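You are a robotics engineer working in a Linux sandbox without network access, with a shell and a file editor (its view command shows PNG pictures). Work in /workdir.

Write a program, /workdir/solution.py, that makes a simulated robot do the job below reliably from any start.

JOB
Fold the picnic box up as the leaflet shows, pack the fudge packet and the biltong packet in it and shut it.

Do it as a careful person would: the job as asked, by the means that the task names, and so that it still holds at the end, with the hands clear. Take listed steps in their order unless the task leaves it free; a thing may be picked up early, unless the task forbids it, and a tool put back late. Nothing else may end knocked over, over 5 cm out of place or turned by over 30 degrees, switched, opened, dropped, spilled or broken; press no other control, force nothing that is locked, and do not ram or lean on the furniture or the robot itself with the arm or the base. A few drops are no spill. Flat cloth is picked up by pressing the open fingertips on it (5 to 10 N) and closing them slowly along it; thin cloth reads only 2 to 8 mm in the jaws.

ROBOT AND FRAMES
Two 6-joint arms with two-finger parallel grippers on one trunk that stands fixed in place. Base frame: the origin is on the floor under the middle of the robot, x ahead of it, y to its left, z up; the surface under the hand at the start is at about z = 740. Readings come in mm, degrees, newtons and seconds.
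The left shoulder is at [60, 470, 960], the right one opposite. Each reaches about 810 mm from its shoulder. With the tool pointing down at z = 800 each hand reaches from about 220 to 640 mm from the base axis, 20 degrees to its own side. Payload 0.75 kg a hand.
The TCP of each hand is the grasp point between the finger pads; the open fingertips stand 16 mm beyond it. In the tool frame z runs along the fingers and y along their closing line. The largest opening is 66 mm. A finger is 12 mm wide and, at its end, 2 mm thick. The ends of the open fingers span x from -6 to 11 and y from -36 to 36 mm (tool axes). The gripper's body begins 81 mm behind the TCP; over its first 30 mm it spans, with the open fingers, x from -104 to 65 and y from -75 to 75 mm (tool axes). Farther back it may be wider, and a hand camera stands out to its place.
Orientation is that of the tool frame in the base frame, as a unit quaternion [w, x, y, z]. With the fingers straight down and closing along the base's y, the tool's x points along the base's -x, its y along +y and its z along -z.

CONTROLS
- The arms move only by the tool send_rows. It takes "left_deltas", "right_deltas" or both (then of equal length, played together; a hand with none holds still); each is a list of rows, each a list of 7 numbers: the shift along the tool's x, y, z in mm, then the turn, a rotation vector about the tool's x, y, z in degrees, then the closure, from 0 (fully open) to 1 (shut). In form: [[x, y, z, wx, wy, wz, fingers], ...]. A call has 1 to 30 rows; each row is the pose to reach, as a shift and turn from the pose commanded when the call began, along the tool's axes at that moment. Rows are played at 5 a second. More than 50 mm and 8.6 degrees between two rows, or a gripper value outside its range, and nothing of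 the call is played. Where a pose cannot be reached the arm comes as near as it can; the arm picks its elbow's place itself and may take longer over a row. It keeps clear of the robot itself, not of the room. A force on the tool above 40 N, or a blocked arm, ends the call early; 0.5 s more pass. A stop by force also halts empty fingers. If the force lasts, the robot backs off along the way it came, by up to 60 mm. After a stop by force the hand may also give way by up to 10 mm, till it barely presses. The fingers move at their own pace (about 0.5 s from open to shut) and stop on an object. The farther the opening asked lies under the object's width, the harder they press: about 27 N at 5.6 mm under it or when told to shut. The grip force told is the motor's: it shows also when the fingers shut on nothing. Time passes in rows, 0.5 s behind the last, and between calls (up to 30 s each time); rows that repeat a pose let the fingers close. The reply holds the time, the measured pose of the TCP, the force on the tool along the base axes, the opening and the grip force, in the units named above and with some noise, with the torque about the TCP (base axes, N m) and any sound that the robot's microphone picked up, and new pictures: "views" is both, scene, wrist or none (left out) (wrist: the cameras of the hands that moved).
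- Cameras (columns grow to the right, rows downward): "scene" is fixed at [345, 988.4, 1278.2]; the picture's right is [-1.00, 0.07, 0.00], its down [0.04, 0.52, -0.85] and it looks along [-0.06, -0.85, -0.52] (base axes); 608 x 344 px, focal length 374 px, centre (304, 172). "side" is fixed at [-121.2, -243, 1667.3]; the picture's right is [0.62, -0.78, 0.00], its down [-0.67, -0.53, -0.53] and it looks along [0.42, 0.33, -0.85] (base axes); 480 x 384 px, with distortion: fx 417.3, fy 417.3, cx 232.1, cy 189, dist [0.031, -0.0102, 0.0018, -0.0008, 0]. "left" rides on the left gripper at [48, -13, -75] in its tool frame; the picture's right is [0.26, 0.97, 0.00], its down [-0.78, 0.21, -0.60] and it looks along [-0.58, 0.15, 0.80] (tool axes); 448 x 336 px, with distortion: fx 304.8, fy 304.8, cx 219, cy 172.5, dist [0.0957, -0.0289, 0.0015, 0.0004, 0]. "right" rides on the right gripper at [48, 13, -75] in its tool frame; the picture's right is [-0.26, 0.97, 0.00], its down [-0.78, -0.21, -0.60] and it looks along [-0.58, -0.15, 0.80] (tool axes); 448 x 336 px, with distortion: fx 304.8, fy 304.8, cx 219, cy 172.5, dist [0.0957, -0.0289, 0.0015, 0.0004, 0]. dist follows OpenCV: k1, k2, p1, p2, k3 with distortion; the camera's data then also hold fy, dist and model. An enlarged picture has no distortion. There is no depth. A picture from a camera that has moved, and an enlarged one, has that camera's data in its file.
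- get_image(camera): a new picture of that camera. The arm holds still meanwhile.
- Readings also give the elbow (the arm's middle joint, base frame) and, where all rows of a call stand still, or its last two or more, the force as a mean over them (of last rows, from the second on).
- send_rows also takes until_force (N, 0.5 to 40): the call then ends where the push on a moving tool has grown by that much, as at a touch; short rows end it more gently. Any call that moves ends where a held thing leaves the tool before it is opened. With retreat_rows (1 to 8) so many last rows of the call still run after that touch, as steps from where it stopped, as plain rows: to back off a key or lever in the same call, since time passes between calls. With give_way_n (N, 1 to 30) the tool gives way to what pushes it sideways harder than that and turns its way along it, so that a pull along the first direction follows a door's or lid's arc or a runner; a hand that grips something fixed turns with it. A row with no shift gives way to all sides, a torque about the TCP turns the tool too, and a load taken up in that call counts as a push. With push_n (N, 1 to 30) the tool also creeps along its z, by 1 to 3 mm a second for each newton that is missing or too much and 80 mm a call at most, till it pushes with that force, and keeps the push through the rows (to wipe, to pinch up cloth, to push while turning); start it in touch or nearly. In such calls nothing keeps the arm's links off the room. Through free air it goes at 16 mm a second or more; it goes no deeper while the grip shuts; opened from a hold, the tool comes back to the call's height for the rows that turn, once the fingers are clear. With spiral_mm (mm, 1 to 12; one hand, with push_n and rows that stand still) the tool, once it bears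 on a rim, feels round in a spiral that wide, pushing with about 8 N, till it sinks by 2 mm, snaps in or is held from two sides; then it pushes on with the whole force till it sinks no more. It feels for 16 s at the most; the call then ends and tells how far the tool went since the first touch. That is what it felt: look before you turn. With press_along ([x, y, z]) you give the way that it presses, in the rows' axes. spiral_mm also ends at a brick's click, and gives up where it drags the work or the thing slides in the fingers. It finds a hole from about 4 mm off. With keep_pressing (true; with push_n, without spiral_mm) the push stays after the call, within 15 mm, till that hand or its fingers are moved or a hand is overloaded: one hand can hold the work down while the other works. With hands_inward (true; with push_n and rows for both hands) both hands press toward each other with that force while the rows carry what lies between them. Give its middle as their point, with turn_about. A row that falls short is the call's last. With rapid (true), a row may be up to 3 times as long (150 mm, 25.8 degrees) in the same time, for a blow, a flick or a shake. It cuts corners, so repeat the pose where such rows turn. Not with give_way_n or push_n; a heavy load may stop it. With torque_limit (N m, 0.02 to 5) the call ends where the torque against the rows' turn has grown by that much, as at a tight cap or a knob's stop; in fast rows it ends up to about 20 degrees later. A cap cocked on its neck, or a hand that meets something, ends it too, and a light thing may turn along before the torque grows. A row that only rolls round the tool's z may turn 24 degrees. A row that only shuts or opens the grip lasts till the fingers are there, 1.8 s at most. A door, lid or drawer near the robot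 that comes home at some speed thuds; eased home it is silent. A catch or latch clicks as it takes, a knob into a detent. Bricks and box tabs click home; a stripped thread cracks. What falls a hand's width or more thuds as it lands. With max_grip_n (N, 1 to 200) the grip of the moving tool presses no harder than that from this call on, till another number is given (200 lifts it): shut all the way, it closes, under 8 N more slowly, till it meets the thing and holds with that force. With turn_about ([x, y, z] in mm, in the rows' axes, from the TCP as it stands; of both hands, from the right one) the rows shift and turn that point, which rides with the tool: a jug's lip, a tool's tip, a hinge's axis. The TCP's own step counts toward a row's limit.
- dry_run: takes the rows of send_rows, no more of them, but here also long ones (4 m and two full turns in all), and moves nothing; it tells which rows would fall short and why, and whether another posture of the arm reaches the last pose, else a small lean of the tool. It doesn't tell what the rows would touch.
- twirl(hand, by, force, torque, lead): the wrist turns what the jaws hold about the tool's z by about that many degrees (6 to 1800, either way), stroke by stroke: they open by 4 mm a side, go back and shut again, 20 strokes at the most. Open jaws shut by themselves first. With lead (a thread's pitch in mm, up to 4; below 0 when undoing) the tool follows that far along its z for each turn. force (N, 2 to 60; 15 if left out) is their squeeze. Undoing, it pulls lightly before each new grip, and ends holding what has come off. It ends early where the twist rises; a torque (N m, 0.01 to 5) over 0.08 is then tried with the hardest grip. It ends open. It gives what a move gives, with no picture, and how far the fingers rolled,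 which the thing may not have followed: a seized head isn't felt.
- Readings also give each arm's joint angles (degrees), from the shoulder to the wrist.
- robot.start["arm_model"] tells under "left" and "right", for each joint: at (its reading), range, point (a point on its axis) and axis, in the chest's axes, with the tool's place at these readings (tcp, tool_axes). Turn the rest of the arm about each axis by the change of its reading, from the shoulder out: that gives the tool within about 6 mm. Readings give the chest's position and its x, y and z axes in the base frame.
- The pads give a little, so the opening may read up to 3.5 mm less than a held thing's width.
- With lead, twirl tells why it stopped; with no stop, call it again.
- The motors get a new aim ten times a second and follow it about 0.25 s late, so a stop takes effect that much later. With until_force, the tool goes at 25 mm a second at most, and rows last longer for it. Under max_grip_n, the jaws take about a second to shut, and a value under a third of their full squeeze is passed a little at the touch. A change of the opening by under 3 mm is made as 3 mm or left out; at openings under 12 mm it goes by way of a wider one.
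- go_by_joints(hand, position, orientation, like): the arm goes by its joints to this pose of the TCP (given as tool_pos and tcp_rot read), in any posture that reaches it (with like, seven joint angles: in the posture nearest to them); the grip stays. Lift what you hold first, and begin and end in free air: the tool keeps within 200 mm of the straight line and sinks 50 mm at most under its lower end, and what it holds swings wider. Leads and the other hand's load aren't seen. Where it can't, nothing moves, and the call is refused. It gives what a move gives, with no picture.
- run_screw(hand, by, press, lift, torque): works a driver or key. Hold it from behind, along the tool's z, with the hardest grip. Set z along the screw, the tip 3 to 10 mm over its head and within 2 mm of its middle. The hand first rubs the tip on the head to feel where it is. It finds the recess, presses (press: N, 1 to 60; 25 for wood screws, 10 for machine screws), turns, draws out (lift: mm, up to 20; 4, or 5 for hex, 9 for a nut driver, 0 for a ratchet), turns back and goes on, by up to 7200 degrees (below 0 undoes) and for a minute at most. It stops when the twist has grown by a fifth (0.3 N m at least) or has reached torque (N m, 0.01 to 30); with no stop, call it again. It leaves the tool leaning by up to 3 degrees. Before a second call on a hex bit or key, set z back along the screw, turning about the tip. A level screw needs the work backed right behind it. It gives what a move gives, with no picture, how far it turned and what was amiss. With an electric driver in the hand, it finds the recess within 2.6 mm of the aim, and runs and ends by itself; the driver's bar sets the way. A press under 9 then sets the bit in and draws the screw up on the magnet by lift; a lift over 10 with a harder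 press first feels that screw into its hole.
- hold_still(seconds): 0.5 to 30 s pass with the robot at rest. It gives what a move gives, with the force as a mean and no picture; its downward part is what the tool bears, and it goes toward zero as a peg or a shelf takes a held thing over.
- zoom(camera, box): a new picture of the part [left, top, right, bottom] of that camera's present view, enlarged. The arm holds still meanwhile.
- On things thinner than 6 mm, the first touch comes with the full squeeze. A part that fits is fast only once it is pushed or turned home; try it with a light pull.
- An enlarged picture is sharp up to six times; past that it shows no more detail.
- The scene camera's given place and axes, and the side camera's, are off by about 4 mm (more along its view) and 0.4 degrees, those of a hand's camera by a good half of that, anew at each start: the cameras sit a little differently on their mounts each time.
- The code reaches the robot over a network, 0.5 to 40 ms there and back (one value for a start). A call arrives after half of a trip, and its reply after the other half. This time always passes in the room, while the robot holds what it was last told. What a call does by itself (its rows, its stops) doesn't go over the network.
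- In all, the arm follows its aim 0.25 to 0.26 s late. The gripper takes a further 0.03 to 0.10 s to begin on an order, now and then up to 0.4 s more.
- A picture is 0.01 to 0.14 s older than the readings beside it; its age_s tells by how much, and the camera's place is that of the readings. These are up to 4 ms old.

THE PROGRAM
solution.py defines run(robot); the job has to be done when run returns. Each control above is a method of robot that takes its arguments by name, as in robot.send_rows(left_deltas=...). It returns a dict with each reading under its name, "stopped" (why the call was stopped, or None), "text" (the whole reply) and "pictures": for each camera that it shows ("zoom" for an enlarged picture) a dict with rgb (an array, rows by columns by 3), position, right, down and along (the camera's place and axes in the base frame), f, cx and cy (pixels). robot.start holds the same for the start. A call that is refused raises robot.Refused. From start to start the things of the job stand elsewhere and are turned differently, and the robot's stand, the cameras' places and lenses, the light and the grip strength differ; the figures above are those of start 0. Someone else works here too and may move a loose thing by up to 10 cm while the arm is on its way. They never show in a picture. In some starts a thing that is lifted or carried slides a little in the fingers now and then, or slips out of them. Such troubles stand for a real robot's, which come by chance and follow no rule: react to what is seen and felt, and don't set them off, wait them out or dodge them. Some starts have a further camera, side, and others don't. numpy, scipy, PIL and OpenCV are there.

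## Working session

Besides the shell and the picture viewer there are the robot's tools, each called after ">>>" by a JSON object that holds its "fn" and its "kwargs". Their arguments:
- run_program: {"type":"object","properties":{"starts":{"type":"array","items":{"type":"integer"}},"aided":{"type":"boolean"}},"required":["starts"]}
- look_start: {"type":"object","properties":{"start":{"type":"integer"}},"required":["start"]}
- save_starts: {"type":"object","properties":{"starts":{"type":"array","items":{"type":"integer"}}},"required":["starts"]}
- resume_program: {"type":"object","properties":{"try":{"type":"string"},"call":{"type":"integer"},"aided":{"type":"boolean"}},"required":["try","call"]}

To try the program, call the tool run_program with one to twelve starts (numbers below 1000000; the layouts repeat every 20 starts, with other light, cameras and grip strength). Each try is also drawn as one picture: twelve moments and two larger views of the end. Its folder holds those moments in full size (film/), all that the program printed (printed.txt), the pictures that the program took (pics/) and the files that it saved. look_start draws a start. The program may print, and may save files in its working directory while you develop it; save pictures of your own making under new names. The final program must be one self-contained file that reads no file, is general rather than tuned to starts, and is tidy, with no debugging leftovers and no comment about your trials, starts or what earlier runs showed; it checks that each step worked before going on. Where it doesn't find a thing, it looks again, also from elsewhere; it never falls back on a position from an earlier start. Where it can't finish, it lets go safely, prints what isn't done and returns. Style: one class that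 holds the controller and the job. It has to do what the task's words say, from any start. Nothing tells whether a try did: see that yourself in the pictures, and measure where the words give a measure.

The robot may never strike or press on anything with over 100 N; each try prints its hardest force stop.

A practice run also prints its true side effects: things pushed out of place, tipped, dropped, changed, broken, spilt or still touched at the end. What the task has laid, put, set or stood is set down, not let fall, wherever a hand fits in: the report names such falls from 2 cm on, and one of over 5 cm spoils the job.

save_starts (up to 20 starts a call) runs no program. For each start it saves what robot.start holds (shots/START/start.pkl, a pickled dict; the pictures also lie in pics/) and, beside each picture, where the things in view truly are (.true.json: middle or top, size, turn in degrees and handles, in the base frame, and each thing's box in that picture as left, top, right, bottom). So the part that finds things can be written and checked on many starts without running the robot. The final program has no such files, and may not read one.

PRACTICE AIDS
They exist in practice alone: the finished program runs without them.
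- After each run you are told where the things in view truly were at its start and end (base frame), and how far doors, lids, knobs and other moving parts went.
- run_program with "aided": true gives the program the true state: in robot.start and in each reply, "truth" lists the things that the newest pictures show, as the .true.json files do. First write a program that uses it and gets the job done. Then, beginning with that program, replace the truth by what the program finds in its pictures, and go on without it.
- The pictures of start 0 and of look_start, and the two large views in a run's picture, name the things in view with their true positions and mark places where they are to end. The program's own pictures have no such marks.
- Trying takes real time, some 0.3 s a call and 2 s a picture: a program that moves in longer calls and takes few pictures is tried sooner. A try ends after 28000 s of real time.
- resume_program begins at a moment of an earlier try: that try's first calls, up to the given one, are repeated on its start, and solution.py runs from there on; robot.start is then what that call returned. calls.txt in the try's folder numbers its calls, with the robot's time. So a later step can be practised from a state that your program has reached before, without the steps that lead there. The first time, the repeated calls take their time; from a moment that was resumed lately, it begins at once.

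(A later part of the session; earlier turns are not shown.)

```bash
cd /workdir; cat src/p5.py
```

```text
    def snap(self, *poses):
        """Take a picture with each of these hands, given with its fingertips' pose."""
        self.fly(*[(arm, point, rotation, WIDEST, 0) for arm, point, rotation in poses], views="wrist")
        return [self.view_of(arm, self.reading["pictures"][arm.name]) for arm, _, _ in poses]

    def overview(self, shift=0):
        """Six views of the table from high up."""
        views = []
        for poses in ((((320, 330, 1075), ry(28)), ((320, -230, 1075), ry(28))),
                      (((360, 170, 1055), rx(-30) @ rz(90)), ((360, -200, 1055), rx(30) @ rz(-90))),
                      (((360, 430, 1035), rx(-5) @ rz(-90)), ((330, -70, 1035), ry(20) @ rx(15)))):
            views += self.snap(*[(arm, vec(*point) + (0, shift, 0), turn @ DOWN) for arm, (point, turn) in zip(self.arms, poses)])
        return views

    def close_ups(self):
        """Six views of the flat blank, each with the hand turned in another way."""
        views = []
        for pair in (((0, 130, rx(-5) @ rz(-90)), (0, -50, rx(10) @ rz(90))),
                     ((20, 250, rx(-30) @ ry(15)), (20, -110, rx(35) @ ry(15))),
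                     ((0, 280, rx(-10) @ rz(90)), (0, -190, rx(35) @ rz(-90)))):
            poses = []
            for arm, (u, v, turn) in zip(self.arms, pair):
                x, y, z = self.at(u, v, 0) - turn @ DOWN @ (arm.mount[0] + 290 * arm.mount[1][:, 2] - self.tip())
                while y > 0 and self.room_at(arm, vec(np.clip(x, 290, 380), y, z), turn @ DOWN) < 0:
                    y -= 20
                poses.append((arm, vec(np.clip(x, 290, 380), y, z), turn @ DOWN))
            views += self.snap(*poses)
        return views

    def calibrate(self, views):
        """Add these views of the flat blank to the calibration. Tells whether they agree well enough for that."""
        sights = [sight for sight in (self.sight_blank(view, self.box) for view in views) if sight]
        survey, fixes = SimpleNamespace(box=self.box, sights=sights), [arm.fix for arm in self.arms]
        self.surveys.append(survey)
        while all(sum(sight.view.arm is arm for sight in sights) >= 2 for arm in self.arms) and len(sights) >= 0.55 * len(views):
            self.adjust()
            worst = int(np.argmax([sight.error for sight in sights]))
            self.note("calibrate", np.array([sight.error for sight in sights]), survey.box)  # dbg
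            if sights[worst].error < 3.5:
                self.box = survey.box
                for view in views:
                    view.eye, view.axes = self.camera_pose(view.arm, view.q)
                return True
            del sights[worst]
        self.surveys.pop()
        self.left.fix, self.right.fix = fixes
        return False

    # ---- Finding things ----

    def find_blank(self, views):
        self.box, area = self.match(views, "card", lambda pose: self.panels(pose, self.folds), vec(340, 140, 0), 240, np.arange(-60, 61, 4), 6)
        return area > 60000

    def measure_table(self, views):
        """Find the table's near edge, its right end and the foot of the leaflets."""
        places = self.grid(vec(100, -700), (600, 350), 2)
        table, white, ground = (sum(self.sample(view, view.colours[name], places) for view in views) for name in ("table", "white", "ground"))

        def border(profile):
            total = np.cumsum(profile)
            return 2 * np.flatnonzero(total >= total.max() - 0.2 * np.abs(profile).max())[[0, -1]].mean() + 1

        self.leaflet_x = 100 + border((table - white)[250:].sum(0))
        self.edge_x = 100 + border((ground + 0.02 - table)[250:400].sum(0))
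        self.end_y = -700 + border((ground + 0.02 - table)[:, 90:190].sum(1))

    def find_packet(self, name, views, reach=400):
        """Find a packet within reach of where it was last seen. Tells whether it is there."""
        solid = partial(self.packet_corners, name)
        pose, area = self.match(views, name, solid, self.packets.get(name, vec(360, -100, 0)), reach, np.arange(-90, 90, 10), 4)
        if area < 2500:
            return False
        self.packets[name] = self.match(views, name, solid, pose, 8, np.arange(-8, 8.1, 2), 1)[0]
        self.note("packet", name, self.packets[name], area)  # dbg
        return True

    def survey(self):
        """Find the blank, the packets and the free part of the table, and calibrate the arms on the blank."""
        for shift in (0, 60, -60, 0):
            views = self.overview(shift)
            if self.find_blank(views):
                views += self.close_ups()
                if self.calibrate(views) and all(self.find_packet(name, views) for name in PACKETS):
                    return self.measure_table(views)
        raise RuntimeError("the blank or a packet cannot be seen")

    def scan_folds(self, views, box):
        """The angles of the folds that were worked on at which the box's outline best fits these views."""
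        corner, shape = box[:2] - 450, (330, 300)
        seen = [self.sample(view, self.evidence(view, "card"), self.grid(corner, shape, 3)) for view in views]

        def score(folds):
            panels = self.panels(box, folds)
            area = sum(9 * (image * self.paint([self.shadow(view.eye, panel) for panel in panels], corner, shape, 3)).sum()
                       for view, image in zip(views, seen))
            return area - 1.5 * sum(abs(folds[name] - angle) for name, angle in self.expected.items())

        results = []
        for folds in ({**self.folds, **self.expected}, self.folds):
            for name in list(self.expected) * 2:
                angles = [folds[name], *range(-60 if "ear" in name else 0, 130, 5)]
                folds = max(({**folds, name: angle} for angle in angles), key=score)
            results.append(folds)
        return max(results, key=score)

    def read_box(self, views):
        """Bring the box's pose and folds up to date from these views. Tells whether they show it well enough."""
        box, fits = self.box, []
        for reach in (0, 24, 180):
            if reach:
                folds = fits[-1].folds if fits else {**self.folds, **self.expected}
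                box = self.match(views, "card", lambda pose: self.panels(pose, folds), self.box, reach, np.arange(-8, 9) * (1 + reach / 90), 4)[0]
            folds = self.scan_folds(views, box)
            spread = [0.01] * 6 + [6, 6, 2] + [5 if name in self.expected else 2 if abs(angle) > 2 else 0.5 for name, angle in folds.items()]
            fit = self.fit(views, box, folds, spread, (14, 8, 5, 3))
            fits += [fit] if fit else []
            self.note("fit", reach, fit and (fit.box, fit.agreeing, fit.wrong, fit.unsure[6:9]))  # dbg
            if fit and fit.wrong < 400 and fit.agreeing > 40 and (fit.unsure[6:9] < (1.5, 1.5, 0.7)).all():
                self.box, self.folds, self.expected = fit.box, fit.folds, {}
                return True
        return False

    def look(self, watch):
        """Look at the box with both hands; where it is not seen well, also from other places."""
        if self.watched == watch:
            return
        self.views = []
        for u, v, z, lean in ((0, 0, 200, 50), (-50, 40, 260, 42), (40, -40, 290, 35)):
            x = np.clip(self.box[0] + u, 280, 420)
            self.views += self.snap(*[(arm, vec(x, self.box[1] + place + v * arm.side, TABLE + z), rx(-arm.side * lean) @ rz(90 * arm.side) @ DOWN)
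                                      for arm, place in zip(self.arms, watch)])
            if self.read_box(self.views):
                self.watched = watch
                return
            self.expected = {name: self.expected.get(name, angle) for name, angle in self.folds.items() if name in self.expected or abs(angle) > 2}
        raise RuntimeError("the box cannot be made out")

    def seek_packet(self, name):
        """Look for a packet from above, first where it was and then all over the table."""
        y = min(self.packets[name][1] - 130, 0)
        if not self.find_packet(name, self.snap((self.right, vec(np.clip(self.packets[name][0], 290, 420), y, 980), rx(45) @ rz(-90) @ DOWN)), 160):
            if not any(self.find_packet(name, self.overview(shift), 500) for shift in (0, -100)):
                raise RuntimeError(f"the {name} packet cannot be seen")
```

```bash
cd /workdir; cat src/p6.py
```

```text
    # ---- Moving the box ----

    def clearance(self, box, poses):
        """How many mm these hand poses, and the box itself, have to spare with the box at this place.

        A pose is an arm, a fingertip's place in the box frame, the tool's lean, roll and turn, the opening and the finger.
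        """
        corners = np.vstack(self.panels(box, self.folds))
        spare = [(self.leaflet_x + LEAFLET_LEAN * (corners[:, 2] - TABLE) - corners[:, 0]).min() - 3]
        for arm, place, angles, gap, finger in poses:
            point = self.at(*place, box)
            spare += [self.room_at(arm, point, self.tool(*angles, box), finger, gap)] + [point[0] - self.edge_x - 8] * (place[2] < 4)
        return min(spare)

    def station(self, y, poses, watch):
        """See that the box lies at about this y, and so that the hands have room for these poses."""
        for _ in range(4):
            spare = self.clearance(self.box, poses)
            placed = abs(self.box[1] - y) < 8 and abs(self.box[2]) < 9
            if placed and spare >= 4:
                return
            places = [vec(x, y, yaw) for x in range(270, 460, 4) for yaw in range(-6, 9, 2)]
            goal = max(places, key=lambda box: min(self.clearance(box, poses), 14) - 0.2 * abs(box[2]) - 0.01 * abs(box[0] - 390))
            self.note("station", self.box, spare, goal, self.clearance(goal, poses))  # dbg
            if placed and spare >= min(self.clearance(goal, poses) - 2, 0):
                return
            self.slide(goal) if self.locked() else self.drag(goal)
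            self.look(watch)
        if abs(self.box[1] - y) > 25 or self.clearance(self.box, poses) < -4:
            raise RuntimeError("the box is not where the hands have room")

    def drag(self, goal):
        """Press two fingertips on the blank and draw it over the table."""
        grips, down = [], -12 * UP
        for arm, places in zip(self.arms, ((125, 200), (-125, -175) if self.folds["front wall"] < 3 else (-50,))):
            options = [(arm, (u, v, CARD), (-arm.side * lean, 0, 0), 0, 0) for u in (0, 40, -40) for v in places for lean in (20, 32, 44)]
            grips.append(max(options, key=lambda grip: min(6, *(self.room_at(arm, self.at(*grip[1], box), self.tool(*grip[2], (0, 0, 0)))
                                                                for box in (self.box, goal)))))
        self.hop(*[(arm, self.at(*place) + 11 * UP, self.tool(*angles, (0, 0, 0)), 0, 0) for arm, place, angles, _, _ in grips])
        self.play(*[(arm, self.line(arm, [to(self.at(*place)), to(force=down)], mm=5)) for arm, place, *_ in grips])
        tips = lambda: np.array([(*self.tip_pose(arm, 0, self.read_joints(arm))[0][:2], TABLE + CARD) for arm in self.arms])
        ends = (tips() - self.at(0, 0, 0)) @ rz(goal[2] - self.box[2]).T + self.at(0, 0, 0, goal)
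        for pull in (3.6, 4.6, 5.6, 6.6, 7.6):
            now = tips()
            error = np.linalg.norm(ends - now, axis=1).max()
            if error < 2.2:
                break
            (x0, y0, _), (x1, y1, _) = now[0] - now[1], ends[0] - ends[1]
            turn, count = atan2(x0 * y1 - y0 * x1, x0 * x1 + y0 * y1), math.ceil(error / 12) + 1
            way = np.array([now.mean(0) + (ends - now).mean(0) * s + (now - now.mean(0)) @ rz(turn * s).T for s in np.linspace(0, 1, count + 1)])
            pulls = np.diff(way, axis=0) * count / error * 1.5
            pulls *= pull / np.maximum(1, np.linalg.norm(pulls, axis=2, keepdims=True))
            self.play(*[(arm, self.line(arm, [to(point, force=down + force) for point, force in zip(way[1:, i], pulls[:, i])], newtons=20))
                        for i, arm in enumerate(self.arms)])
        self.play(*[(arm, self.line(arm, [to(tip, force=down), to(force=NONE), to(tip + 12 * UP)], newtons=6)) for arm, tip in zip(self.arms, tips())])
        self.box = goal

    def slide(self, goal):
        """Take the finished tray by its front wall and slide it over the table."""
        arm = self.right
        self.hop((arm, self.at(0, -88, 26), self.tool(8), 36, 0))
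        self.play((arm, self.still(arm, 6, 0)), max_grip_n=14)
        self.check_grip(arm, 6, 14, "the front wall")
        self.move(arm, to(self.at(0, -88, 26, goal), self.tool(8, box=goal)), mm=12)
        self.settle(arm)
        self.box = goal
        self.play((arm, self.still(arm, 2, 33)))
        self.play((arm, self.still(arm)), max_grip_n=200)

    def check_grip(self, arm, low, high, thing):
        if not low < self.reading[arm.name + "_finger_gap"] < high:
            raise RuntimeError(f"{thing} is not between the fingers")

    def hold(self, arm, place, angles, force):
        """Press the box on the table with shut fingers."""
        self.hop((arm, self.at(*place) + 11 * UP, self.tool(*angles), 0, 0))
        self.move(arm, to(self.at(*place)), to(force=force), mm=5)

    # ---- Folding ----

    def stroke(self, arm, finger, arc, outward, length, rest, top, push):
        """Push a fingertip against a panel's edge and carry the edge up to an angle. Tells whether it kept it."""
        edge = arc(rest, length)
        under = min(edge[2] - TABLE, 9)
        height = edge[2] - TABLE - under
        start, on_table = arc(0, length + 8) + height * UP, UP * (height < 0.5)
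        self.move(arm, to(start + 3 * UP), to(start, force=-3 * on_table), finger=finger, mm=5)
        self.move(arm, to(edge - under * UP, force=-push / 2 * outward - 2 * on_table), to(force=-push * outward - 2 * on_table),
                  to(force=-push * outward), finger=finger, mm=3, newtons=3)
        self.note("engaged", arm, finger)  # dbg
        self.move(arm, *[to(arc(angle, length) - under * UP, force=-np.interp(angle, (22, 40), (push, min(push, 5))) * outward)
                         for angle in np.linspace(rest + 3, top, int((top - rest) / 6) + 1)], finger=finger)
        self.note("stroke", arm, finger, rest, top, push)  # dbg
        return self.reading[arm.name + "_grasp_force"] > 0.7

    def prise(self, arm, finger, arc, outward, length, rest, pushes):
        """Bend a flat panel up so that its edge stays off the table. Tells whether that was felt to work."""
        for push in pushes:
            kept = self.stroke(arm, finger, arc, outward, length, rest, 40, push)
            self.move(arm, to(arc(24, length), force=-2 * outward), to(arc(12, length + 4), force=NONE), to(arc(0, length + 10) + 10 * UP),
                      finger=finger, mm=8, newtons=3)
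            self.note("released")  # dbg
            if kept:
                return True
        return False

    def fold_over(self, name, arm, k, crease, length, gap, top):
        """Raise a side or a wing, k toward u, and bend it over to an angle from which it springs back upright."""
        outward, finger, rest = self.way(k, 0), -k * arm.side, self.folds[name]
        arc, rotation = self.arc(*crease, outward), self.tool(0, 4 * k if k > 0 else -2.5, 90 * arm.side)
        pressing = lambda angle: UP * -abs(cos(angle)) - outward * sin(angle)
        if rest > 50:
            self.hop((arm, arc(rest - 20, length - 10) + 4 * outward, rotation, 42, finger))
        else:
            self.hop((arm, arc(0, length + 8) + 9 * UP, rotation, gap, finger))
            if rest < 8 and not self.prise(arm, finger, arc, outward, length, 0, (9, 9, 11, 7)):
                raise RuntimeError(f"the {name} slips off the finger")
            self.stroke(arm, finger, arc, outward, length, rest if rest >= 8 else 12, 60, 5)
        aims = [to(arc(angle, length - 10), gap=opening, force=-4 * outward) for angle, opening in ((72, 50), (85, 42), (100, 34), (112, 26))
                if angle > rest - 15]
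        forces = (4.5, 5, 6, 8, 11, 14, 16) if "side" in name else (3.5, 4, 4.5, 5, 5.5, 6, 7)
        aims += [to(arc(angle, length - 10), gap=18, force=force * pressing(angle))
                 for angle, force in zip((122, 133, 139, 145, 150, 155, 160), forces) if angle <= top]
        self.move(arm, *aims, finger=finger)
        force = norm(arm.force)
        for _ in range(4):
            high = self.tip_pose(arm, finger, self.read_joints(arm))[0][2] - arc(top, length - 10)[2]
            self.note("high", high, force)  # dbg
            if high < 2:
                break
            force += 3 if "side" in name else 1.5
            self.move(arm, to(arc(top, length - 10), force=force * pressing(top)), finger=finger)
        self.call("hold_still", seconds=4)
        self.note("over", arm, finger)  # dbg
        self.move(arm, *[to(arc(angle, length - 10), gap=opening, force=force * pressing(angle))
                         for angle, opening, force in ((145, 20, 5), (135, 22, 3), (120, 26, 1), (105, 34, 0), (92, 42, 0), (80, 44, 0))], finger=finger)
        self.move(arm, to(self.at(crease[0] - 3.5 * k, crease[1], 46)), to(self.at(crease[0] - 6.5 * k, crease[1], 85)), finger=-finger, mm=9) if False else None
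        return -6 < high < 5

    def side_poses(self, k):
        worker, holder = self.arms[::k]
        v = 50 * worker.side
        return [(holder, (-25 * k, v / 10, CARD), (37 * k, 0, 90 * holder.side), 0, 0),
                (worker, (147.7 * k, v, 0), (0, 4 if k > 0 else -2.5, 90 * worker.side), 58 if k > 0 else 66, -1)
                if self.folds[f"{FAR_NEAR[k]} side"] <= 50 else (worker, (110 * k, v, 38), (0, 4 if k > 0 else -2.5, 90 * worker.side), 42, -1)]

    def fold_side(self, k, top):
        name, poses = f"{FAR_NEAR[k]} side", self.side_poses(k)
        self.station(TRAY_Y, poses, WATCH_TRAY)
        (holder, place, angles, _, _), (worker, (_, v, _), _, gap, _) = poses
        self.expected = {name: 91 if top > 155 else 84, **{f"{FAR_NEAR[k]} {end} ear": -40 if top > 155 else -8 for end in ("front", "back")}}
        self.hold(holder, place, angles, self.way(4 * k, 0, -20))
        if self.fold_over(name, worker, k, (86.5 * k, v), 53.2, gap, top) and top > 155:
            self.creased.add(name)
        self.rise(worker)

    def fold_ear(self, k, end):
        """Sweep an ear inward with one finger, bend it on with the other and pinch it flat against its side."""
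        name = f"{FAR_NEAR[k]} {'back' if end > 0 else 'front'} ear"
        worker, holder = self.arms[::end]
        lean, outer = -end * (32 if (k, end) == (1, -1) else 20), -k * end
        u = np.clip(99 - 32 * math.tan(math.radians(min(self.folds[name], 0))), 112, 132)
        held, first = (holder, (0, -20 * end, CARD), (32 * end, 0, 0), 0, 0), (lean, 5 if k > 0 else -1, 90 * end)
        self.station(TRAY_Y, [held, (worker, (u * k, 120 * end, 15), first, 60, outer), (worker, (85 * k, 54 * end, 24), (lean, 0, 90 * end), 0, 0)],
                     WATCH_TRAY)
        self.expected = {name: 98, f"{FAR_NEAR[k]} side": 91}
        self.hold(*held[:3], -18 * UP)
        at = lambda u, v, z: self.at(u * k, v * end, z)
        self.hop((worker, at(u, 120, 62), self.tool(*first), 60, outer))
        self.move(worker, to(at(u, 120, 15)), finger=outer, mm=12)
        rows = self.line(worker, [to(at(106, 123, 15), gap=45), to(at(88, 126, 15)), to(at(75, 122, 15)), to(at(64, 113, 16)),
                                  to(at(57, 100, 18), self.tool(lean, 0, 90 * end)), to(at(55, 84, 22)), *[to(gap=gap) for gap in (34, 23, 13, 13)]], outer, 9)
        self.play((worker, rows))
        self.move(worker, *[to(at(u, v, 24), gap=gap) for u, v, gap in (
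            (45, 92, 13), (48, 100, 13), (50, 104, 26), (51, 105, 40), (52, 105, 54), (52, 105, 66), (52, 103, 66), (51, 97, 66),
            (49, 88, 66), (48, 78, 66), (48, 66, 66), (50, 54, 66))], finger=-outer)
        self.move(worker, *[to(at(85, 54, 24), gap=gap) for gap in (53, 40, 26, 13, 0, 0, 0, 0, 0)])
        pinched = 5 < self.reading[worker.name + "_finger_gap"] < 14
        self.note("pinched", worker, 0)  # dbg
        self.move(worker, *[to(at(88, 54, z), gap=gap) for gap, z in ((14, 24), (22, 24), (30, 28), (38, 34), (44, 44), (44, 58), (44, 74), (44, 90))],
                  finger=outer)
        if pinched:
            self.creased.add(name)

    def fold_front(self):
        """Take the front wall one step further: off the table, up, or over the ears until its tabs click."""
        arm, outward = self.right, self.way(0, -1)
        held = (self.left, (0, 40, CARD), (-35, 0, 0), 0, 0)
        if self.folds["front wall"] < 20:
            self.station(TRAY_Y, [held, (arm, (0, -211, 0), (15, 0, 0), 50, -1), (arm, (0, -92, 15), (-12, 0, 0), 30, -1)], WATCH_FRONT)
        outward = self.way(0, -1)
        arc, wall = self.arc(0, -91.5, outward), self.folds["front wall"]
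        rest = wall + (self.folds["wall top"] + self.folds["inner wall"]) / 2
        self.hold(*held[:3], self.way(0, -3 * (wall < 20), -18))
        if wall < 20 and rest < 3:
            self.expected = {"front wall": 5}
            self.hop((arm, arc(0, 119) + 9 * UP, self.tool(15), 50, -1))
            self.prise(arm, -1, arc, outward, 111, 0, (7, 9))
        elif wall < 20:
            self.expected = {"front wall": 30, "wall top": 2, "inner wall": 1}
            under = 111 - 0.5 * (arc(rest, 111)[2] - TABLE - 3)
            self.hop((arm, arc(0, 121) + 9 * UP, self.tool(28), 50, -1))
            self.move(arm, to(arc(0, 121) + 3 * UP), to(arc(0, under) + 2 * UP, force=-2.5 * outward), finger=-1, mm=6)
            self.move(arm, *[to(arc(angle, radius), self.tool(lean), force=-2 * outward) for angle, radius, lean in (
                (8, under - 4, 30), (18, under - 8, 35), (30, 92, 40), (45, 88, 45), (60, 86, 45), (72, 86, 45))], finger=-1, mm=14)
            self.note("scooped", arm, -1)  # dbg
            self.move(arm, to(arc(50, 95), force=NONE), to(arc(30, 110)), to(arc(20, 142)), finger=-1, mm=20)
        else:
            self.expected = {"front wall": 90, "wall top": 82, "inner wall": 98}
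            self.roll_front(arc, outward, wall)

    def roll_front(self, arc, outward, wall):
        """One finger keeps the front wall upright while the other bends its top over and the inner wall down."""
        arm, inside = self.right, lambda v, z: self.at(0, v - 91.5, z + CARD / 2)
        under = lambda angle: arc(angle, 111) - (outward * cos(59) + UP * sin(59)) * 28 if angle < 59 else arc(angle, 83 + (angle - 59) * 0.3)
        if self.folds["wall top"] + self.folds["inner wall"] < 30:
            self.hop((arm, arc(0, 142) + UP * (under(wall)[2] - TABLE), self.tool(45), 0, 1))
            self.move(arm, to(under(wall) + 10 * outward), to(under(wall), force=-2 * outward), finger=1, mm=10)
            self.move(arm, *[to(under(angle), gap=np.clip((angle - 45) * 1.4, 0, 50)) for angle in np.linspace(wall + 5, 88, 9)], finger=1)
            first = 0
        else:
            self.hop((arm, arc(wall - 25, 40) + 40 * outward, self.tool(45), WIDEST, -1))
            self.move(arm, to(arc(wall - 10, 40), force=-2 * outward), to(inside(-11, 42)), finger=-1, mm=8)
            first = 4
        self.note("up", arm, 1)  # dbg
        spans = ((-32, 58, 3, 93, 3, 0), (-26, 56, 10, 93, 4, 1), (-20, 52, 18, 90, 3, 1), (-14, 47, 26, 85, 2, 1), (-11, 42, 33, 79, 1, 1),
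                 (-9, 36, 39, 71, 1, 2), (-7, 30, 43, 62, 1, 2), (-6, 25, 45, 54, 1, 3), (-5, 21, 45, 46, 1, 4), (-4, 18, 43, 37, 1, 4),
                 (-3, 16, 39, 29, 1, 3), (-2, 15, 34, 23, 2, 2), (-2, 15, 29, 18, 3, 1), (-2, 15, 25, 15.5, 3, 0))
        for part in (spans[first:5], spans[5:8], spans[8:11], spans[11:]):
            self.move(arm, *[to(inside(v, z), self.tool(atan2(far_z - z, far_v - v)), min(WIDEST, math.hypot(far_v - v, far_z - z)), -push * outward - press * UP)
                             for v, z, far_v, far_z, push, press in part], finger=-1)
            self.note("roll", arm, -1)  # dbg
        self.move(arm, *[to(inside(v, 15), self.tool(lean), gap, -2 * outward) for v, lean, gap in ((-5.9, -6, 28.6), (-9.8, -12, 32.2))], finger=-1)
        self.move(arm, *[to(inside(-9.8 + 9.8 * share, 15), self.tool(12 * share - 12), gap, 4 * UP - 2 * outward) for share, gap in (
            (0, 22), (0.1, 18), (0.25, 14), (0.4, 11), (0.6, 7.5), (0.8, 7.5), (1, 7.5), (1, 7.5))], finger=-1)
        self.note("pinch", arm, -1)  # dbg
        for press in (12, 20, 26):
            if not self.clicked:
                self.move(arm, to(inside(3.4, 13), self.tool(), force=-2 * outward - press * UP))
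                self.note("pressed", arm, 0, press, self.clicked)  # dbg
        self.move(arm, to(force=-2 * outward))
        self.play((arm, self.still(arm, 2, 26)))

    def locked(self):
        return self.clicked and self.folds["front wall"] > 80

    def lid_edge_height(self):
        return self.panels(self.box, self.folds)[-1][:, 2].min() - TABLE

    def swing_lid(self, crease_flap):
        """Take the lid by its flap, stand the back wall up with it, and on the way back bend the flap in."""
        arm, outward = self.left, self.way(0, 1)
        wall, lid, flap = (self.folds[name] for name in ("back wall", "lid", "flap"))
        arc = self.arc(0, 144.7, outward)

        def pose(wall, lid, flap, pull=0):
            point = self.on_lid(wall, lid, 173.4) + 16 * self.way(0, cos(wall + lid + flap), sin(wall + lid + flap))
            return to(point, self.tool(wall + lid + flap - 90), force=pull * self.way(0, cos(wall + lid), sin(wall + lid)))

        if flap > 30:
            point, rotation = pose(wall, lid, flap)[:2]
            self.hop((arm, point - 45 * rotation[:, 2], rotation, 33, 0))
            self.move(arm, to(point), mm=10)
            self.play((arm, self.still(arm, 4, 0)))
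        else:
            rest = 1.24 * wall + lid + 0.2 * flap
            self.hop((arm, arc(0, 225) + 9 * UP, self.tool(-15), 50, 1))
            if rest < 2:
                if not self.prise(arm, 1, arc, outward, 216.8, 0, (4, 5)):
                    raise RuntimeError("the lid slips off the finger")
                rest = 5
            self.move(arm, to(arc(0, 229) + 3 * UP, self.tool(-28)), to(arc(0, 217 - 98 * sin(rest)) + 2 * UP, force=-1.5 * outward), finger=1, mm=8)
            self.move(arm, *[to(arc(angle, radius), self.tool(lean), force=NONE) for angle, radius, lean in (
                (rest + 3, 208, -35), (14, 204, -42), (24, 198, -48), (36, 190, -52)) if angle > rest], finger=1, mm=14)
            self.move(arm, *[to(arc(36, 190), gap=gap) for gap in (38, 26, 14, 4, 0, 0, 0)], finger=1)
        self.note("flap gripped", arm, 0)  # dbg
        self.check_grip(arm, 1, 8, "the flap")
        flap = flap if flap > 30 else 0
        if crease_flap:
            self.move(arm, pose(10, 20, flap, 2), pose(25, 18, flap * 0.8, 3), pose(45, 10, flap * 0.6, 3), mm=22)
            self.move(arm, pose(35, 8, 75), pose(12, 5, 105), pose(8, 4, 130))
            self.call("hold_still", seconds=2)
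            self.note("flap", arm, 0)  # dbg
        else:
            self.move(arm, pose(0, 37, 0), pose(10, 32, 0, 4), pose(25, 22, 0, 5), pose(45, 10, 0, 4), pose(70, 4, 0, 3), pose(90, 0, 0, 2), mm=22)
            self.call("hold_still", seconds=1)
            self.note("back up", arm, 0)  # dbg
            self.move(arm, pose(60, 5, 35), pose(35, 8, 75), pose(12, 5, 105), pose(8, 4, 130))
            self.call("hold_still", seconds=2)
        self.move(arm, pose(20, 6, 95), pose(33, 10, 66))
        self.play((arm, self.still(arm, 2, 33)))
        point, rotation = self.tip_pose(arm)
        self.move(arm, to(point - 55 * rotation[:, 2]))

    def raise_back(self, y, again):
        held = (self.right, (0, 58, CARD), (33, 0, 0), 0, 0)
        self.station(y, [held, (self.left, (0, 370, 0), (-15, 0, 0), 50, 1)], WATCH_LID)
        self.expected = {"back wall": 11, "lid": 10, "flap": 65}
        self.hold(*held[:3], -18 * UP)
        self.swing_lid(again)
        self.creased.add("back wall")

    def fold_wing(self, k):
        """One hand presses the lid flat while the other folds a wing."""
        name, gap = f"{FAR_NEAR[k]} wing", 50 if k > 0 else 62
        self.station(WING_Y, [(self.right, (0, 205, CARD), (37, 0, -90), 0, 0), (self.left, (134.7 * k, 245, 0), (0, 4 if k > 0 else -2.5, 90), gap, -k)],
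                     WATCH_LID)
        wall, lid = self.folds["back wall"], self.folds["lid"]
        self.expected = {name: 95, "back wall": 1, "lid": 2}
        self.hop((self.right, self.on_lid(wall, lid, 60, -22), self.tool(37, 0, -90), 0, 0))
        self.move(self.right, *[to(self.on_lid(wall * s, lid * s, 60, -CARD / 2)) for s in np.linspace(1, 0, 6)], to(force=self.way(4 * k, 0, -20)), mm=12)
        self.fold_over(name, self.left, k, (82.2 * k, 245), 44.5, gap, 164)
        self.rise(self.left)

    # ---- The packets ----

    def grasp_for(self, pick, put):
        """The tool's rotations, leaning as little as can be, that take a packet at one pose and set it down at another."""
        options = sorted(product((0, 12, -12, 24, -24), (0, 6, -6, 12, -12), (0, 180), (0, 180)), key=lambda o: abs(o[0]) + 3 * abs(o[1]))
        for pitch, roll, *flips in options:
            rotations = [rz(pose[2] + flip) @ ry(pitch) @ rx(tilt) @ DOWN for pose, flip, tilt in zip((pick, put), flips, (roll, 0))]
            points = [vec(*pose[:2], TABLE + 6) for pose in (pick, put)]
            if all(self.room_at(self.right, point + z * UP, rotation) > 4 for point, rotation in zip(points, rotations) for z in (0, 70)):
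                rolls = [self.row(self.right, point, rotation, 0)[0][5] for point, rotation in zip(points, rotations)]
                if abs(rolls[0] - rolls[1]) < 135 and norm(unrot(rotations[0].T @ rotations[1])) < 110 and np.trace(rotations[0].T @ rotations[1]) > 0:
                    return rotations
        return None

    @staticmethod
    def overlap(pose, size, other, other_size):
        """Whether two rectangles on the table, each given by its pose and size, overlap."""
        rectangles = [(tuple(p[:2].tolist()), tuple(float(side) for side in s[:2]), float(p[2])) for p, s in ((pose, size), (other, other_size))]
        return cv2.rotatedRectangleIntersection(*rectangles)[0] != cv2.INTERSECT_NONE

    def carry(self, name, put, floor, height):
        """Pick a packet up, carry it this high and set it down at a pose."""
        arm, width = self.right, PACKETS[name][1]
        for _ in range(4):
            pick = self.packets[name]
            rotations = self.grasp_for(pick, put)
            if not rotations:
                raise RuntimeError(f"the {name} packet is out of reach")
            self.hop((arm, vec(*pick[:2], TABLE + 55), rotations[0], WIDEST, 0))
            view = self.view_of(arm, self.call("get_image", camera=arm.name)["pictures"][arm.name])
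            if not self.find_packet(name, [view], 40):
                self.seek_packet(name)
            elif norm(self.packets[name] - pick) < 8:
                break
        else:
            raise RuntimeError(f"the {name} packet is not under the hand")
        pick = self.packets[name]
        turn = rz(pick[2] - atan2(rotations[0][1, 0], rotations[0][0, 0]))
        low = TABLE + 6 + 33 * abs(rotations[0][2, 1])
        self.move(arm, to(vec(*pick[:2], TABLE + 34), self.aligned(rotations[0], pick[2])), mm=10)
        self.settle(arm)
        self.move(arm, to(vec(*pick[:2], low)), mm=8)
        self.play((arm, self.still(arm, 8, 0)), max_grip_n=PACKET_GRIP)
        self.note("gripped", arm, 0)  # dbg
        weight = UP * 1.0
        for aims in ([to(vec(*pick[:2], low + min(height, 28)), force=weight)],
                     [to(vec(*pick[:2], low + min(height, 28)) * 0.6 + vec(*put[:2], low + min(height, 28)) * 0.4 * 0 + vec(*pick[:2], low + min(height, 28)) * 0.4, rotations[1])],
                     [to(vec(*pick[:2], low + height)), to(vec(*put[:2], low + height))]):
            self.check_grip(arm, width - 6, width + 6, f"the {name} packet")
            self.move(arm, *aims, mm=15)
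        self.settle(arm)
        self.check_grip(arm, width - 6, width + 6, f"the {name} packet")
        self.move(arm, to(vec(*put[:2], low + floor + 6)), to(vec(*put[:2], low + floor - 1), force=NONE), mm=8)
        self.note("set down", arm, 0)  # dbg
        self.packets[name] = put
        self.play((arm, self.still(arm, 3, width + 10)))
        self.move(arm, to(vec(*put[:2], TABLE + 90)), mm=15, max_grip_n=200)
```

```bash
cd /workdir; cat dev/st5.py; cat dev/x1.py; cat solution.py | tail -5
```

```text
class X(X):
    def flatten(s,v=205,u=0,F=Z3):
        R=s.R; Q=s.S.Q; t=TIP(); b,l=s.ang('back wall'),s.ang('lid'); Rh=Q@Rx(35)@Rz(-90)@DOWN; a=v-144.7
        s.hop(R,s.chain(b,l,a,-22,u),Rh,1,t,880); s.go(R,[(s.chain(b*f,l*f,a,-1.4,u),) for f in np.linspace(1,0,6)]+[(None,None,None,A(0,0,-20)+F)],t,12); s.look('held',(0,150,40),500)
    def wing(s,k,top=170,t=3,H=5,v=245):
        name='right lid wing' if k>0 else 'left lid wing'; L=s.L; Q=s.S.Q; n=Q@A(k,0,0); sign=-k; Ln=44.5
        s.go(s.R,[(None,None,None,A(0,0,-20)+H*.45*n)],TIP())
        P=lambda b,r:arcp(s.W(82.2*k,v,1.4),n,b,r)[0]; N=lambda b:-n*sd(b)+A(0,0,cd(b)); at=s.S.inv(P(0,0)); lk=lambda t:s.look(t,at,300)
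        r,o,Rh=s.lift(L,P,n,Ln,sign,lambda:s.ang(name),G=50 if k>0 else 58,roll=4,H=H); s.stroke(L,P,n,Ln,o,r,60,H)
        s.T.go(L,s.track(L,[(P(b,Ln-r),g,-H*n) for g,b,r,H in ((50,72,6,4),(42,85,8,3),(34,100,8,3),(26,112,8,3))]+[(P(b,Ln-9),g,F*N(b)) for b,g,F in ((122,20,3.5),(133,14,4),(143,14,5),(153,14,6),(163,14,7),(170,14,9)) if b<=top],Rh,sign))
        s.wait(t); lk(f'over {top}'); s.tips(L)
        s.T.go(L,s.track(L,[(P(b,Ln-10),g,F*N(b)) for b,g,F in ((155,14,4),(138,14,2),(120,26,1),(105,34,0),(90,38,0),(75,40,0))],Rh,sign))
        p=L.at(TIP(sign*20)); s.go(L,[(A(p[0],p[1],830),)],TIP(sign*20)); lk(name)
    def pack(s,name,u,tilt=25):
        R=s.R; t=s.c.truth[name]; c=A(*t['centre']); c[2]=740; w=45 if 'fudge' in name else 50; yaw=(t['yaw']-90+90)%180-90
        U=lambda Q:Q@Rx(tilt)@Rz(-90)@DOWN; Q0=Rz(yaw); t=TIP(); Z=A(0,0,1); o=A(2.5,0,8)
        s.hop(R,c+Z*50,U(Q0),0,o,840); s.T.settle(R); s.go(R,[(c+Z*12,)],o,10); s.T.go(R,R.stay(1)*7,max_grip_n=5.5); s.tips(R); s.look('grip',s.S.inv(c),300)
        s.go(R,[(c+Z*22,),(c+Z*25,)],o,5); s.tips(R); s.go(R,[(s.W(u,-175,25),U(s.S.Q)),(s.W(u,-170,80),),(s.W(u,-3,80),)],o,25,6); s.T.settle(R); s.look('over',(0,0,40),400)
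        s.go(R,[(s.W(u,-3,25),),(s.W(u,-3,14),)],o,8); s.T.go(R,R.stay(1-(w+10)/66)*3); s.go(R,[(s.W(u,-3,100),)],o,15,max_grip_n=200); s.look('packed',(0,0,40),400)
        t=s.c.truth[name]; print(name,s.S.inv(A(*t['centre'])),t['yaw'],t['tilt'])
    def close(s,al=24,l0=48):
        L,R=s.L,s.R; Q=s.S.Q; T=s.tool; t=TIP(); lk=lambda t:s.look(t,(0,30,90),560); v=Q@A(0,1,0); Z=A(0,0,1)
        s.hop(R,s.W(0,-106,30),T(135),1,t,850); s.go(R,[(s.W(0,-94.5,30),)],t,6)
        b,l=s.ang('back wall'),s.ang('lid'); E=s.S.inv(s.chain(b,l,173.4,1.4)); z=max(3,E[2]-45); d=min(.42*(E[2]-z),20)
        s.hop(L,s.W(0,E[1]+30,z),T(48),1,t,870); s.go(L,[(s.W(0,E[1]-d,z),)],t,10); lk('under')
        s.go(L,[(s.chain(b,l,173.4-d-4,2.5),T(42))]+[(s.chain(b,l,a,2.5),T(e)) for b,l,a,e in ((max(b+8,28),l+2,150,30),(45,12,135,20),(62,15,105,20),(80,15,60,22),(90,12,25,25))],t,22); lk('up')
        s.go(L,[(s.chain(91,l,a,2.5),T(e),None,-v*F) for l,a,e,F in ((15,l0,28,1),(30,l0,32,1.5),(45,l0,40,2),(56,l0,46,2),(90-al,l0,52,1))],t,8); lk('ajar')
        p=lambda f,z:s.W(0,91.7-f,54.4+z)
        s.go(R,[(p(215,-20),),(p(215,26),T(145)),(p(185,28),),(p(166,26),)],t,12); lk('tucked')
        s.T.run(L=L.line([(s.chain(90,83,l0,2),T(56))],t,2.6),R=R.line([(p(167,13),)],t,2.2)); lk('in')
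        s.go(R,[(p(200,16),),(p(200,70),),(p(140,70),T(120))],t,16); lk('free')
        s.go(R,[(p(140,20),),(p(140,-1),None,None,(0,0,-3))],t,8); lk('pressed')
        s.free(L,880); s.free(R,880); s.wait(3); lk('shut')
    def span(s,a,pts,F=Z3):
        # pts: (+y tip, -y tip) as (forward of the lid's crease, z)
        out=[]
        for (f1,z1),(f0,z0) in pts:
            out.append((s.W(0,91.7-f1,z1),min(66,math.hypot(f0-f1,z1-z0)),F,s.tool(90+math.degrees(math.atan2(z1-z0,f0-f1)))))
        return s.track(a,out,None,1)
    def lidup(s):
        L,R=s.L,s.R; Q=s.S.Q; T=s.tool; t=TIP(); lk=lambda t:s.look(t,(0,30,90),560); v=Q@A(0,1,0); Z=A(0,0,1)
        s.hop(R,s.W(0,-108,30),T(135),1,t,850); s.go(R,[(s.W(0,-95,30),)],t,6)
        b,l=s.ang('back wall'),s.ang('lid'); E=s.S.inv(s.chain(b,l,173.4,1.4)); z=max(3,E[2]-45); d=min(.42*(E[2]-z),20)
        s.hop(L,s.W(0,E[1]+30,z),T(48),1,t,870); s.go(L,[(s.W(0,E[1]-d,z),)],t,10); lk('under')
        s.go(L,[(s.chain(b,l,173.4-d-4,2.5),T(42))]+[(s.chain(b,l,a,2.5),T(e)) for b,l,a,e in ((max(b+8,28),l+2,150,30),(45,10,130,20),(62,12,95,20),(76,14,60,24),(84,16,46,28))],t,20); lk('up')
        s.T.go(L,s.track(L,[(s.chain(b,l,44,2),g,-F*v,T(e)) for b,l,g,e,F in ((86,18,14,30,1),(88,20,28,30,1),(89,23,42,30,1.5),(90,26,54,30,1.5),(90,30,63,31,2),(91,35,63,31,2),(91,40,63,31,2),(91,45,63,31,2),(91,50,62,34,2),(91,55,62,37,2),(91,59,61,39,2),(91,62,61,41,2))],None,-1)); lk('ajar'); s.tips(L)
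        s.go(L,[(None,None,None,Z3)])
    def tuck(s):
        L,R=s.L,s.R; Q=s.S.Q; T=s.tool; t=TIP(); lk=lambda t:s.look(t,(0,30,90),560); v=Q@A(0,1,0); Z=A(0,0,1)
        s.go(R,[(s.W(0,-135,34),),(s.W(0,-145,110),T(120))],t); lk('off')
        B=lambda al,r=135:A(r*cd(al)-1.4*sd(al),54.4+r*sd(al)+1.4*cd(al)); P=lambda al,g,e,r=135:(B(al,r),B(al,r)+g*A(cd(e),-sd(e)))
        Fl=lambda al,f,d:A(173.4*cd(al)+d*cd(f-al)+1.4*sd(f-al),54.4+173.4*sd(al)-d*sd(f-al)+1.4*cd(f-al))
        s.go(R,[(s.W(0,91.7-150,190),T(95),0),(s.W(0,91.7-B(46,142)[0],B(46,142)[1]),T(85))],TIP(33))
        s.T.go(R,s.span(R,[(B(a,142),Fl(a,40,31)) for a in (42,38,35,32,30,29,29)])); lk('on lid'); s.go(L,[(None,None,None,-2*v)])
        s.T.go(R,s.span(R,[(B(b,r),Fl(a,f,d)) for b,r,a,f,d in ((29,142,29,48,31),(29,142,28.5,58,31),(29,141,28,68,31),(29,140,27.5,78,31),(28.5,138,27,88,31),(28,136,26,98,32),(27.5,134,25,107,33),(27,132,24,115,34),(26,132,23,123,35),(25,132,22,127,35))])); lk('pinched'); s.tips(R)
        s.T.go(R,s.span(R,[(B(a,132),q) for a,q in ((22,(152,79)),(18,(154,72)),(15,(156,66)),(13,(158,63)),(11,(161,62)),(9,(165,61)))])); lk('in'); s.tips(R); s.go(L,[(None,None,None,Z3)])
        s.T.go(R,s.span(R,[(B(a,132),q) for a,q in ((8,(172,63)),(7,(180,64)),(6,(188,64)),(4,(195,63)),(2,(196,60)))])+s.span(R,[P(0,64,0,132)]*3,-3*Z)); lk('pressed'); s.tips(R)
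        p=L.at(t); s.go(L,[(p+v*40+Z*40,),(p+v*80+Z*120,)],t); s.free(R,880); s.wait(3); lk('shut')
    def stroke(s,a,P,n,Ln,o,r,top,H=6):
        Z=A(0,0,1); e=P(r,Ln); h=min(e[2]-740,9); z=e[2]-740-h; out=P(0,Ln+8)
        if r>6: H=min(H,5)
        s.go(a,[(out+Z*(z+3),),(out+Z*z,None,None,(0,0,-3 if z<.5 else 0))],o,5)
        V=2 if z<.5 else 0; s.go(a,[(e-Z*h,None,None,-H*n*.5-V*Z),(None,None,None,-H*n-V*Z),(None,None,None,-H*n)],o,3,dF=3); g0=s.c.r[a.h+"_grasp_force"]
        s.go(a,[(P(b,Ln)-Z*h,None,None,-np.interp(b,(22,40),(H,min(H,5)))*n) for b in np.linspace(r+3,top,int((top-r)/6)+1)],o)
        print(f'   stroke from {r} to {top}: off {s.off(a,o,n):.1f} gf {g0} {s.c.r[a.h+"_grasp_force"]} tip',s.S.inv(a.at(o)))
def run(robot):
    import pickle
    np.set_printoptions(precision=2,suppress=True,linewidth=200)
    f=open('out.txt','w'); P=lambda *a:print(*a,file=f,flush=True)
    J=PicnicBoxJob(robot); L,R=J.arms; J.leaflet_x=528
    for a in J.arms: a.fix=np.zeros(15)
    def rep(tag):
        P(tag,'t',J.reading['time'],[(a.name,J.read_joints(a)-a.q) for a in J.arms])
    try:
        for a in J.arms:
            J.rezero(a); rep('rezero')
        P(J.reading['text'][-500:])
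        rng=np.random.default_rng(1); E=[]
        for k in range(8):
            mv=[]
            for a in J.arms:
                Rr=rx(-a.side*rng.uniform(0,40))@rz(rng.choice([0,90*a.side]))@DOWN
                q=J.joints_for(a,vec(rng.uniform(280,420),a.side*rng.uniform(150,300),rng.uniform(830,950)),Rr); mv.append((a,J.swing(a,a.q,q,66)))
            J.play(*mv); rep('move'); E+=[(a.q.copy(),a.trail.copy(),J.read_joints(a)-a.q) for a in J.arms]
            if k==4: J.rezero(L); rep('rezero L')
        # shortfall
        Rr=rz(90)@DOWN
        J.play((L,J.swing(L,L.q,J.joints_for(L,vec(290,330,830),Rr),66))); J.move(L,to(vec(290,330,755))); rep('low')
        J.move(L,to(vec(260,330,755)),to(vec(232,330,755)),to(vec(232,350,755)),mm=10); P([(k,v) for k,v in J.reading.items() if 'reach' in k],J.reading['stopped'],J.reading['left_tool_pos'])
        J.move(L,to(vec(290,330,755)),mm=30); rep('back'); P(J.reading['left_tool_pos'])
        J.move(L,to(vec(330,330,900))); 
        # hand to hand
        out=[]
        for hold in ((40,0,-90),(35,0,0)):
            Rh=rx(hold[0])@rz(hold[2])@DOWN; J.play((R,J.swing(R,R.q,J.joints_for(R,vec(340,0,860),Rh),0))); J.settle(R)
            qR=J.read_joints(R); PR=J.hand_points(R,qR)
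            p0,R0=L.command
            for k in range(14):
                Rr=rx(-rng.choice([0,0,20,35]))@rz(rng.choice([90,90,0]))@DOWN; x=340+rng.uniform(-80,90); z=860+rng.uniform(0,50); g=float(rng.choice([0,1]))
                ys=np.linspace(150,-39,28); rows=[[*map(float,R0.T@(vec(x,y,z)-p0)),*map(float,unrot(R0.T@Rr)),g] for y in [260,*ys]]
                r=robot.dry_run(left_deltas=rows); t=r.get('left hand would fall short',''); m=re.search(r'\(row (\d+): (.*?); short by ([\d.]+)',t)
                if m:
                    y=ys[int(m[1])-2]+float(m[3]); D=cdist(J.hand_points(L,J.inverse(L,vec(x,y,z),Rr)),PR); i,j=np.unravel_index(D.argmin(),D.shape); S=np.vstack([HAND_SHAPE,HAND_CAMERA])
                    P(hold,unrot(Rr@DOWN.T).round(),round(x-340),round(z-860),g,'y',round(y),m[2][-14:],'dist',round(D.min()),S[i].round(),S[j].round()); out.append((qR,Rr,x,y,z,g))
                else: P('free',round(x-340))
        pickle.dump((E,out),open('x1.pkl','wb'))
    except Exception:
        import traceback; traceback.print_exc(file=f)
                    P(hold,unrot(Rr@DOWN.T).round(),round(x-340),round(z-860),g,'y',round(y),m[2][-14:],'dist',round(D.min()),S[i].round(),S[j].round()); out.append((qR,Rr,x,y,z,g))
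                else: P('free',round(x-340))
        pickle.dump((E,out),open('x1.pkl','wb'))
    except Exception:
        import traceback; traceback.print_exc(file=f)
```

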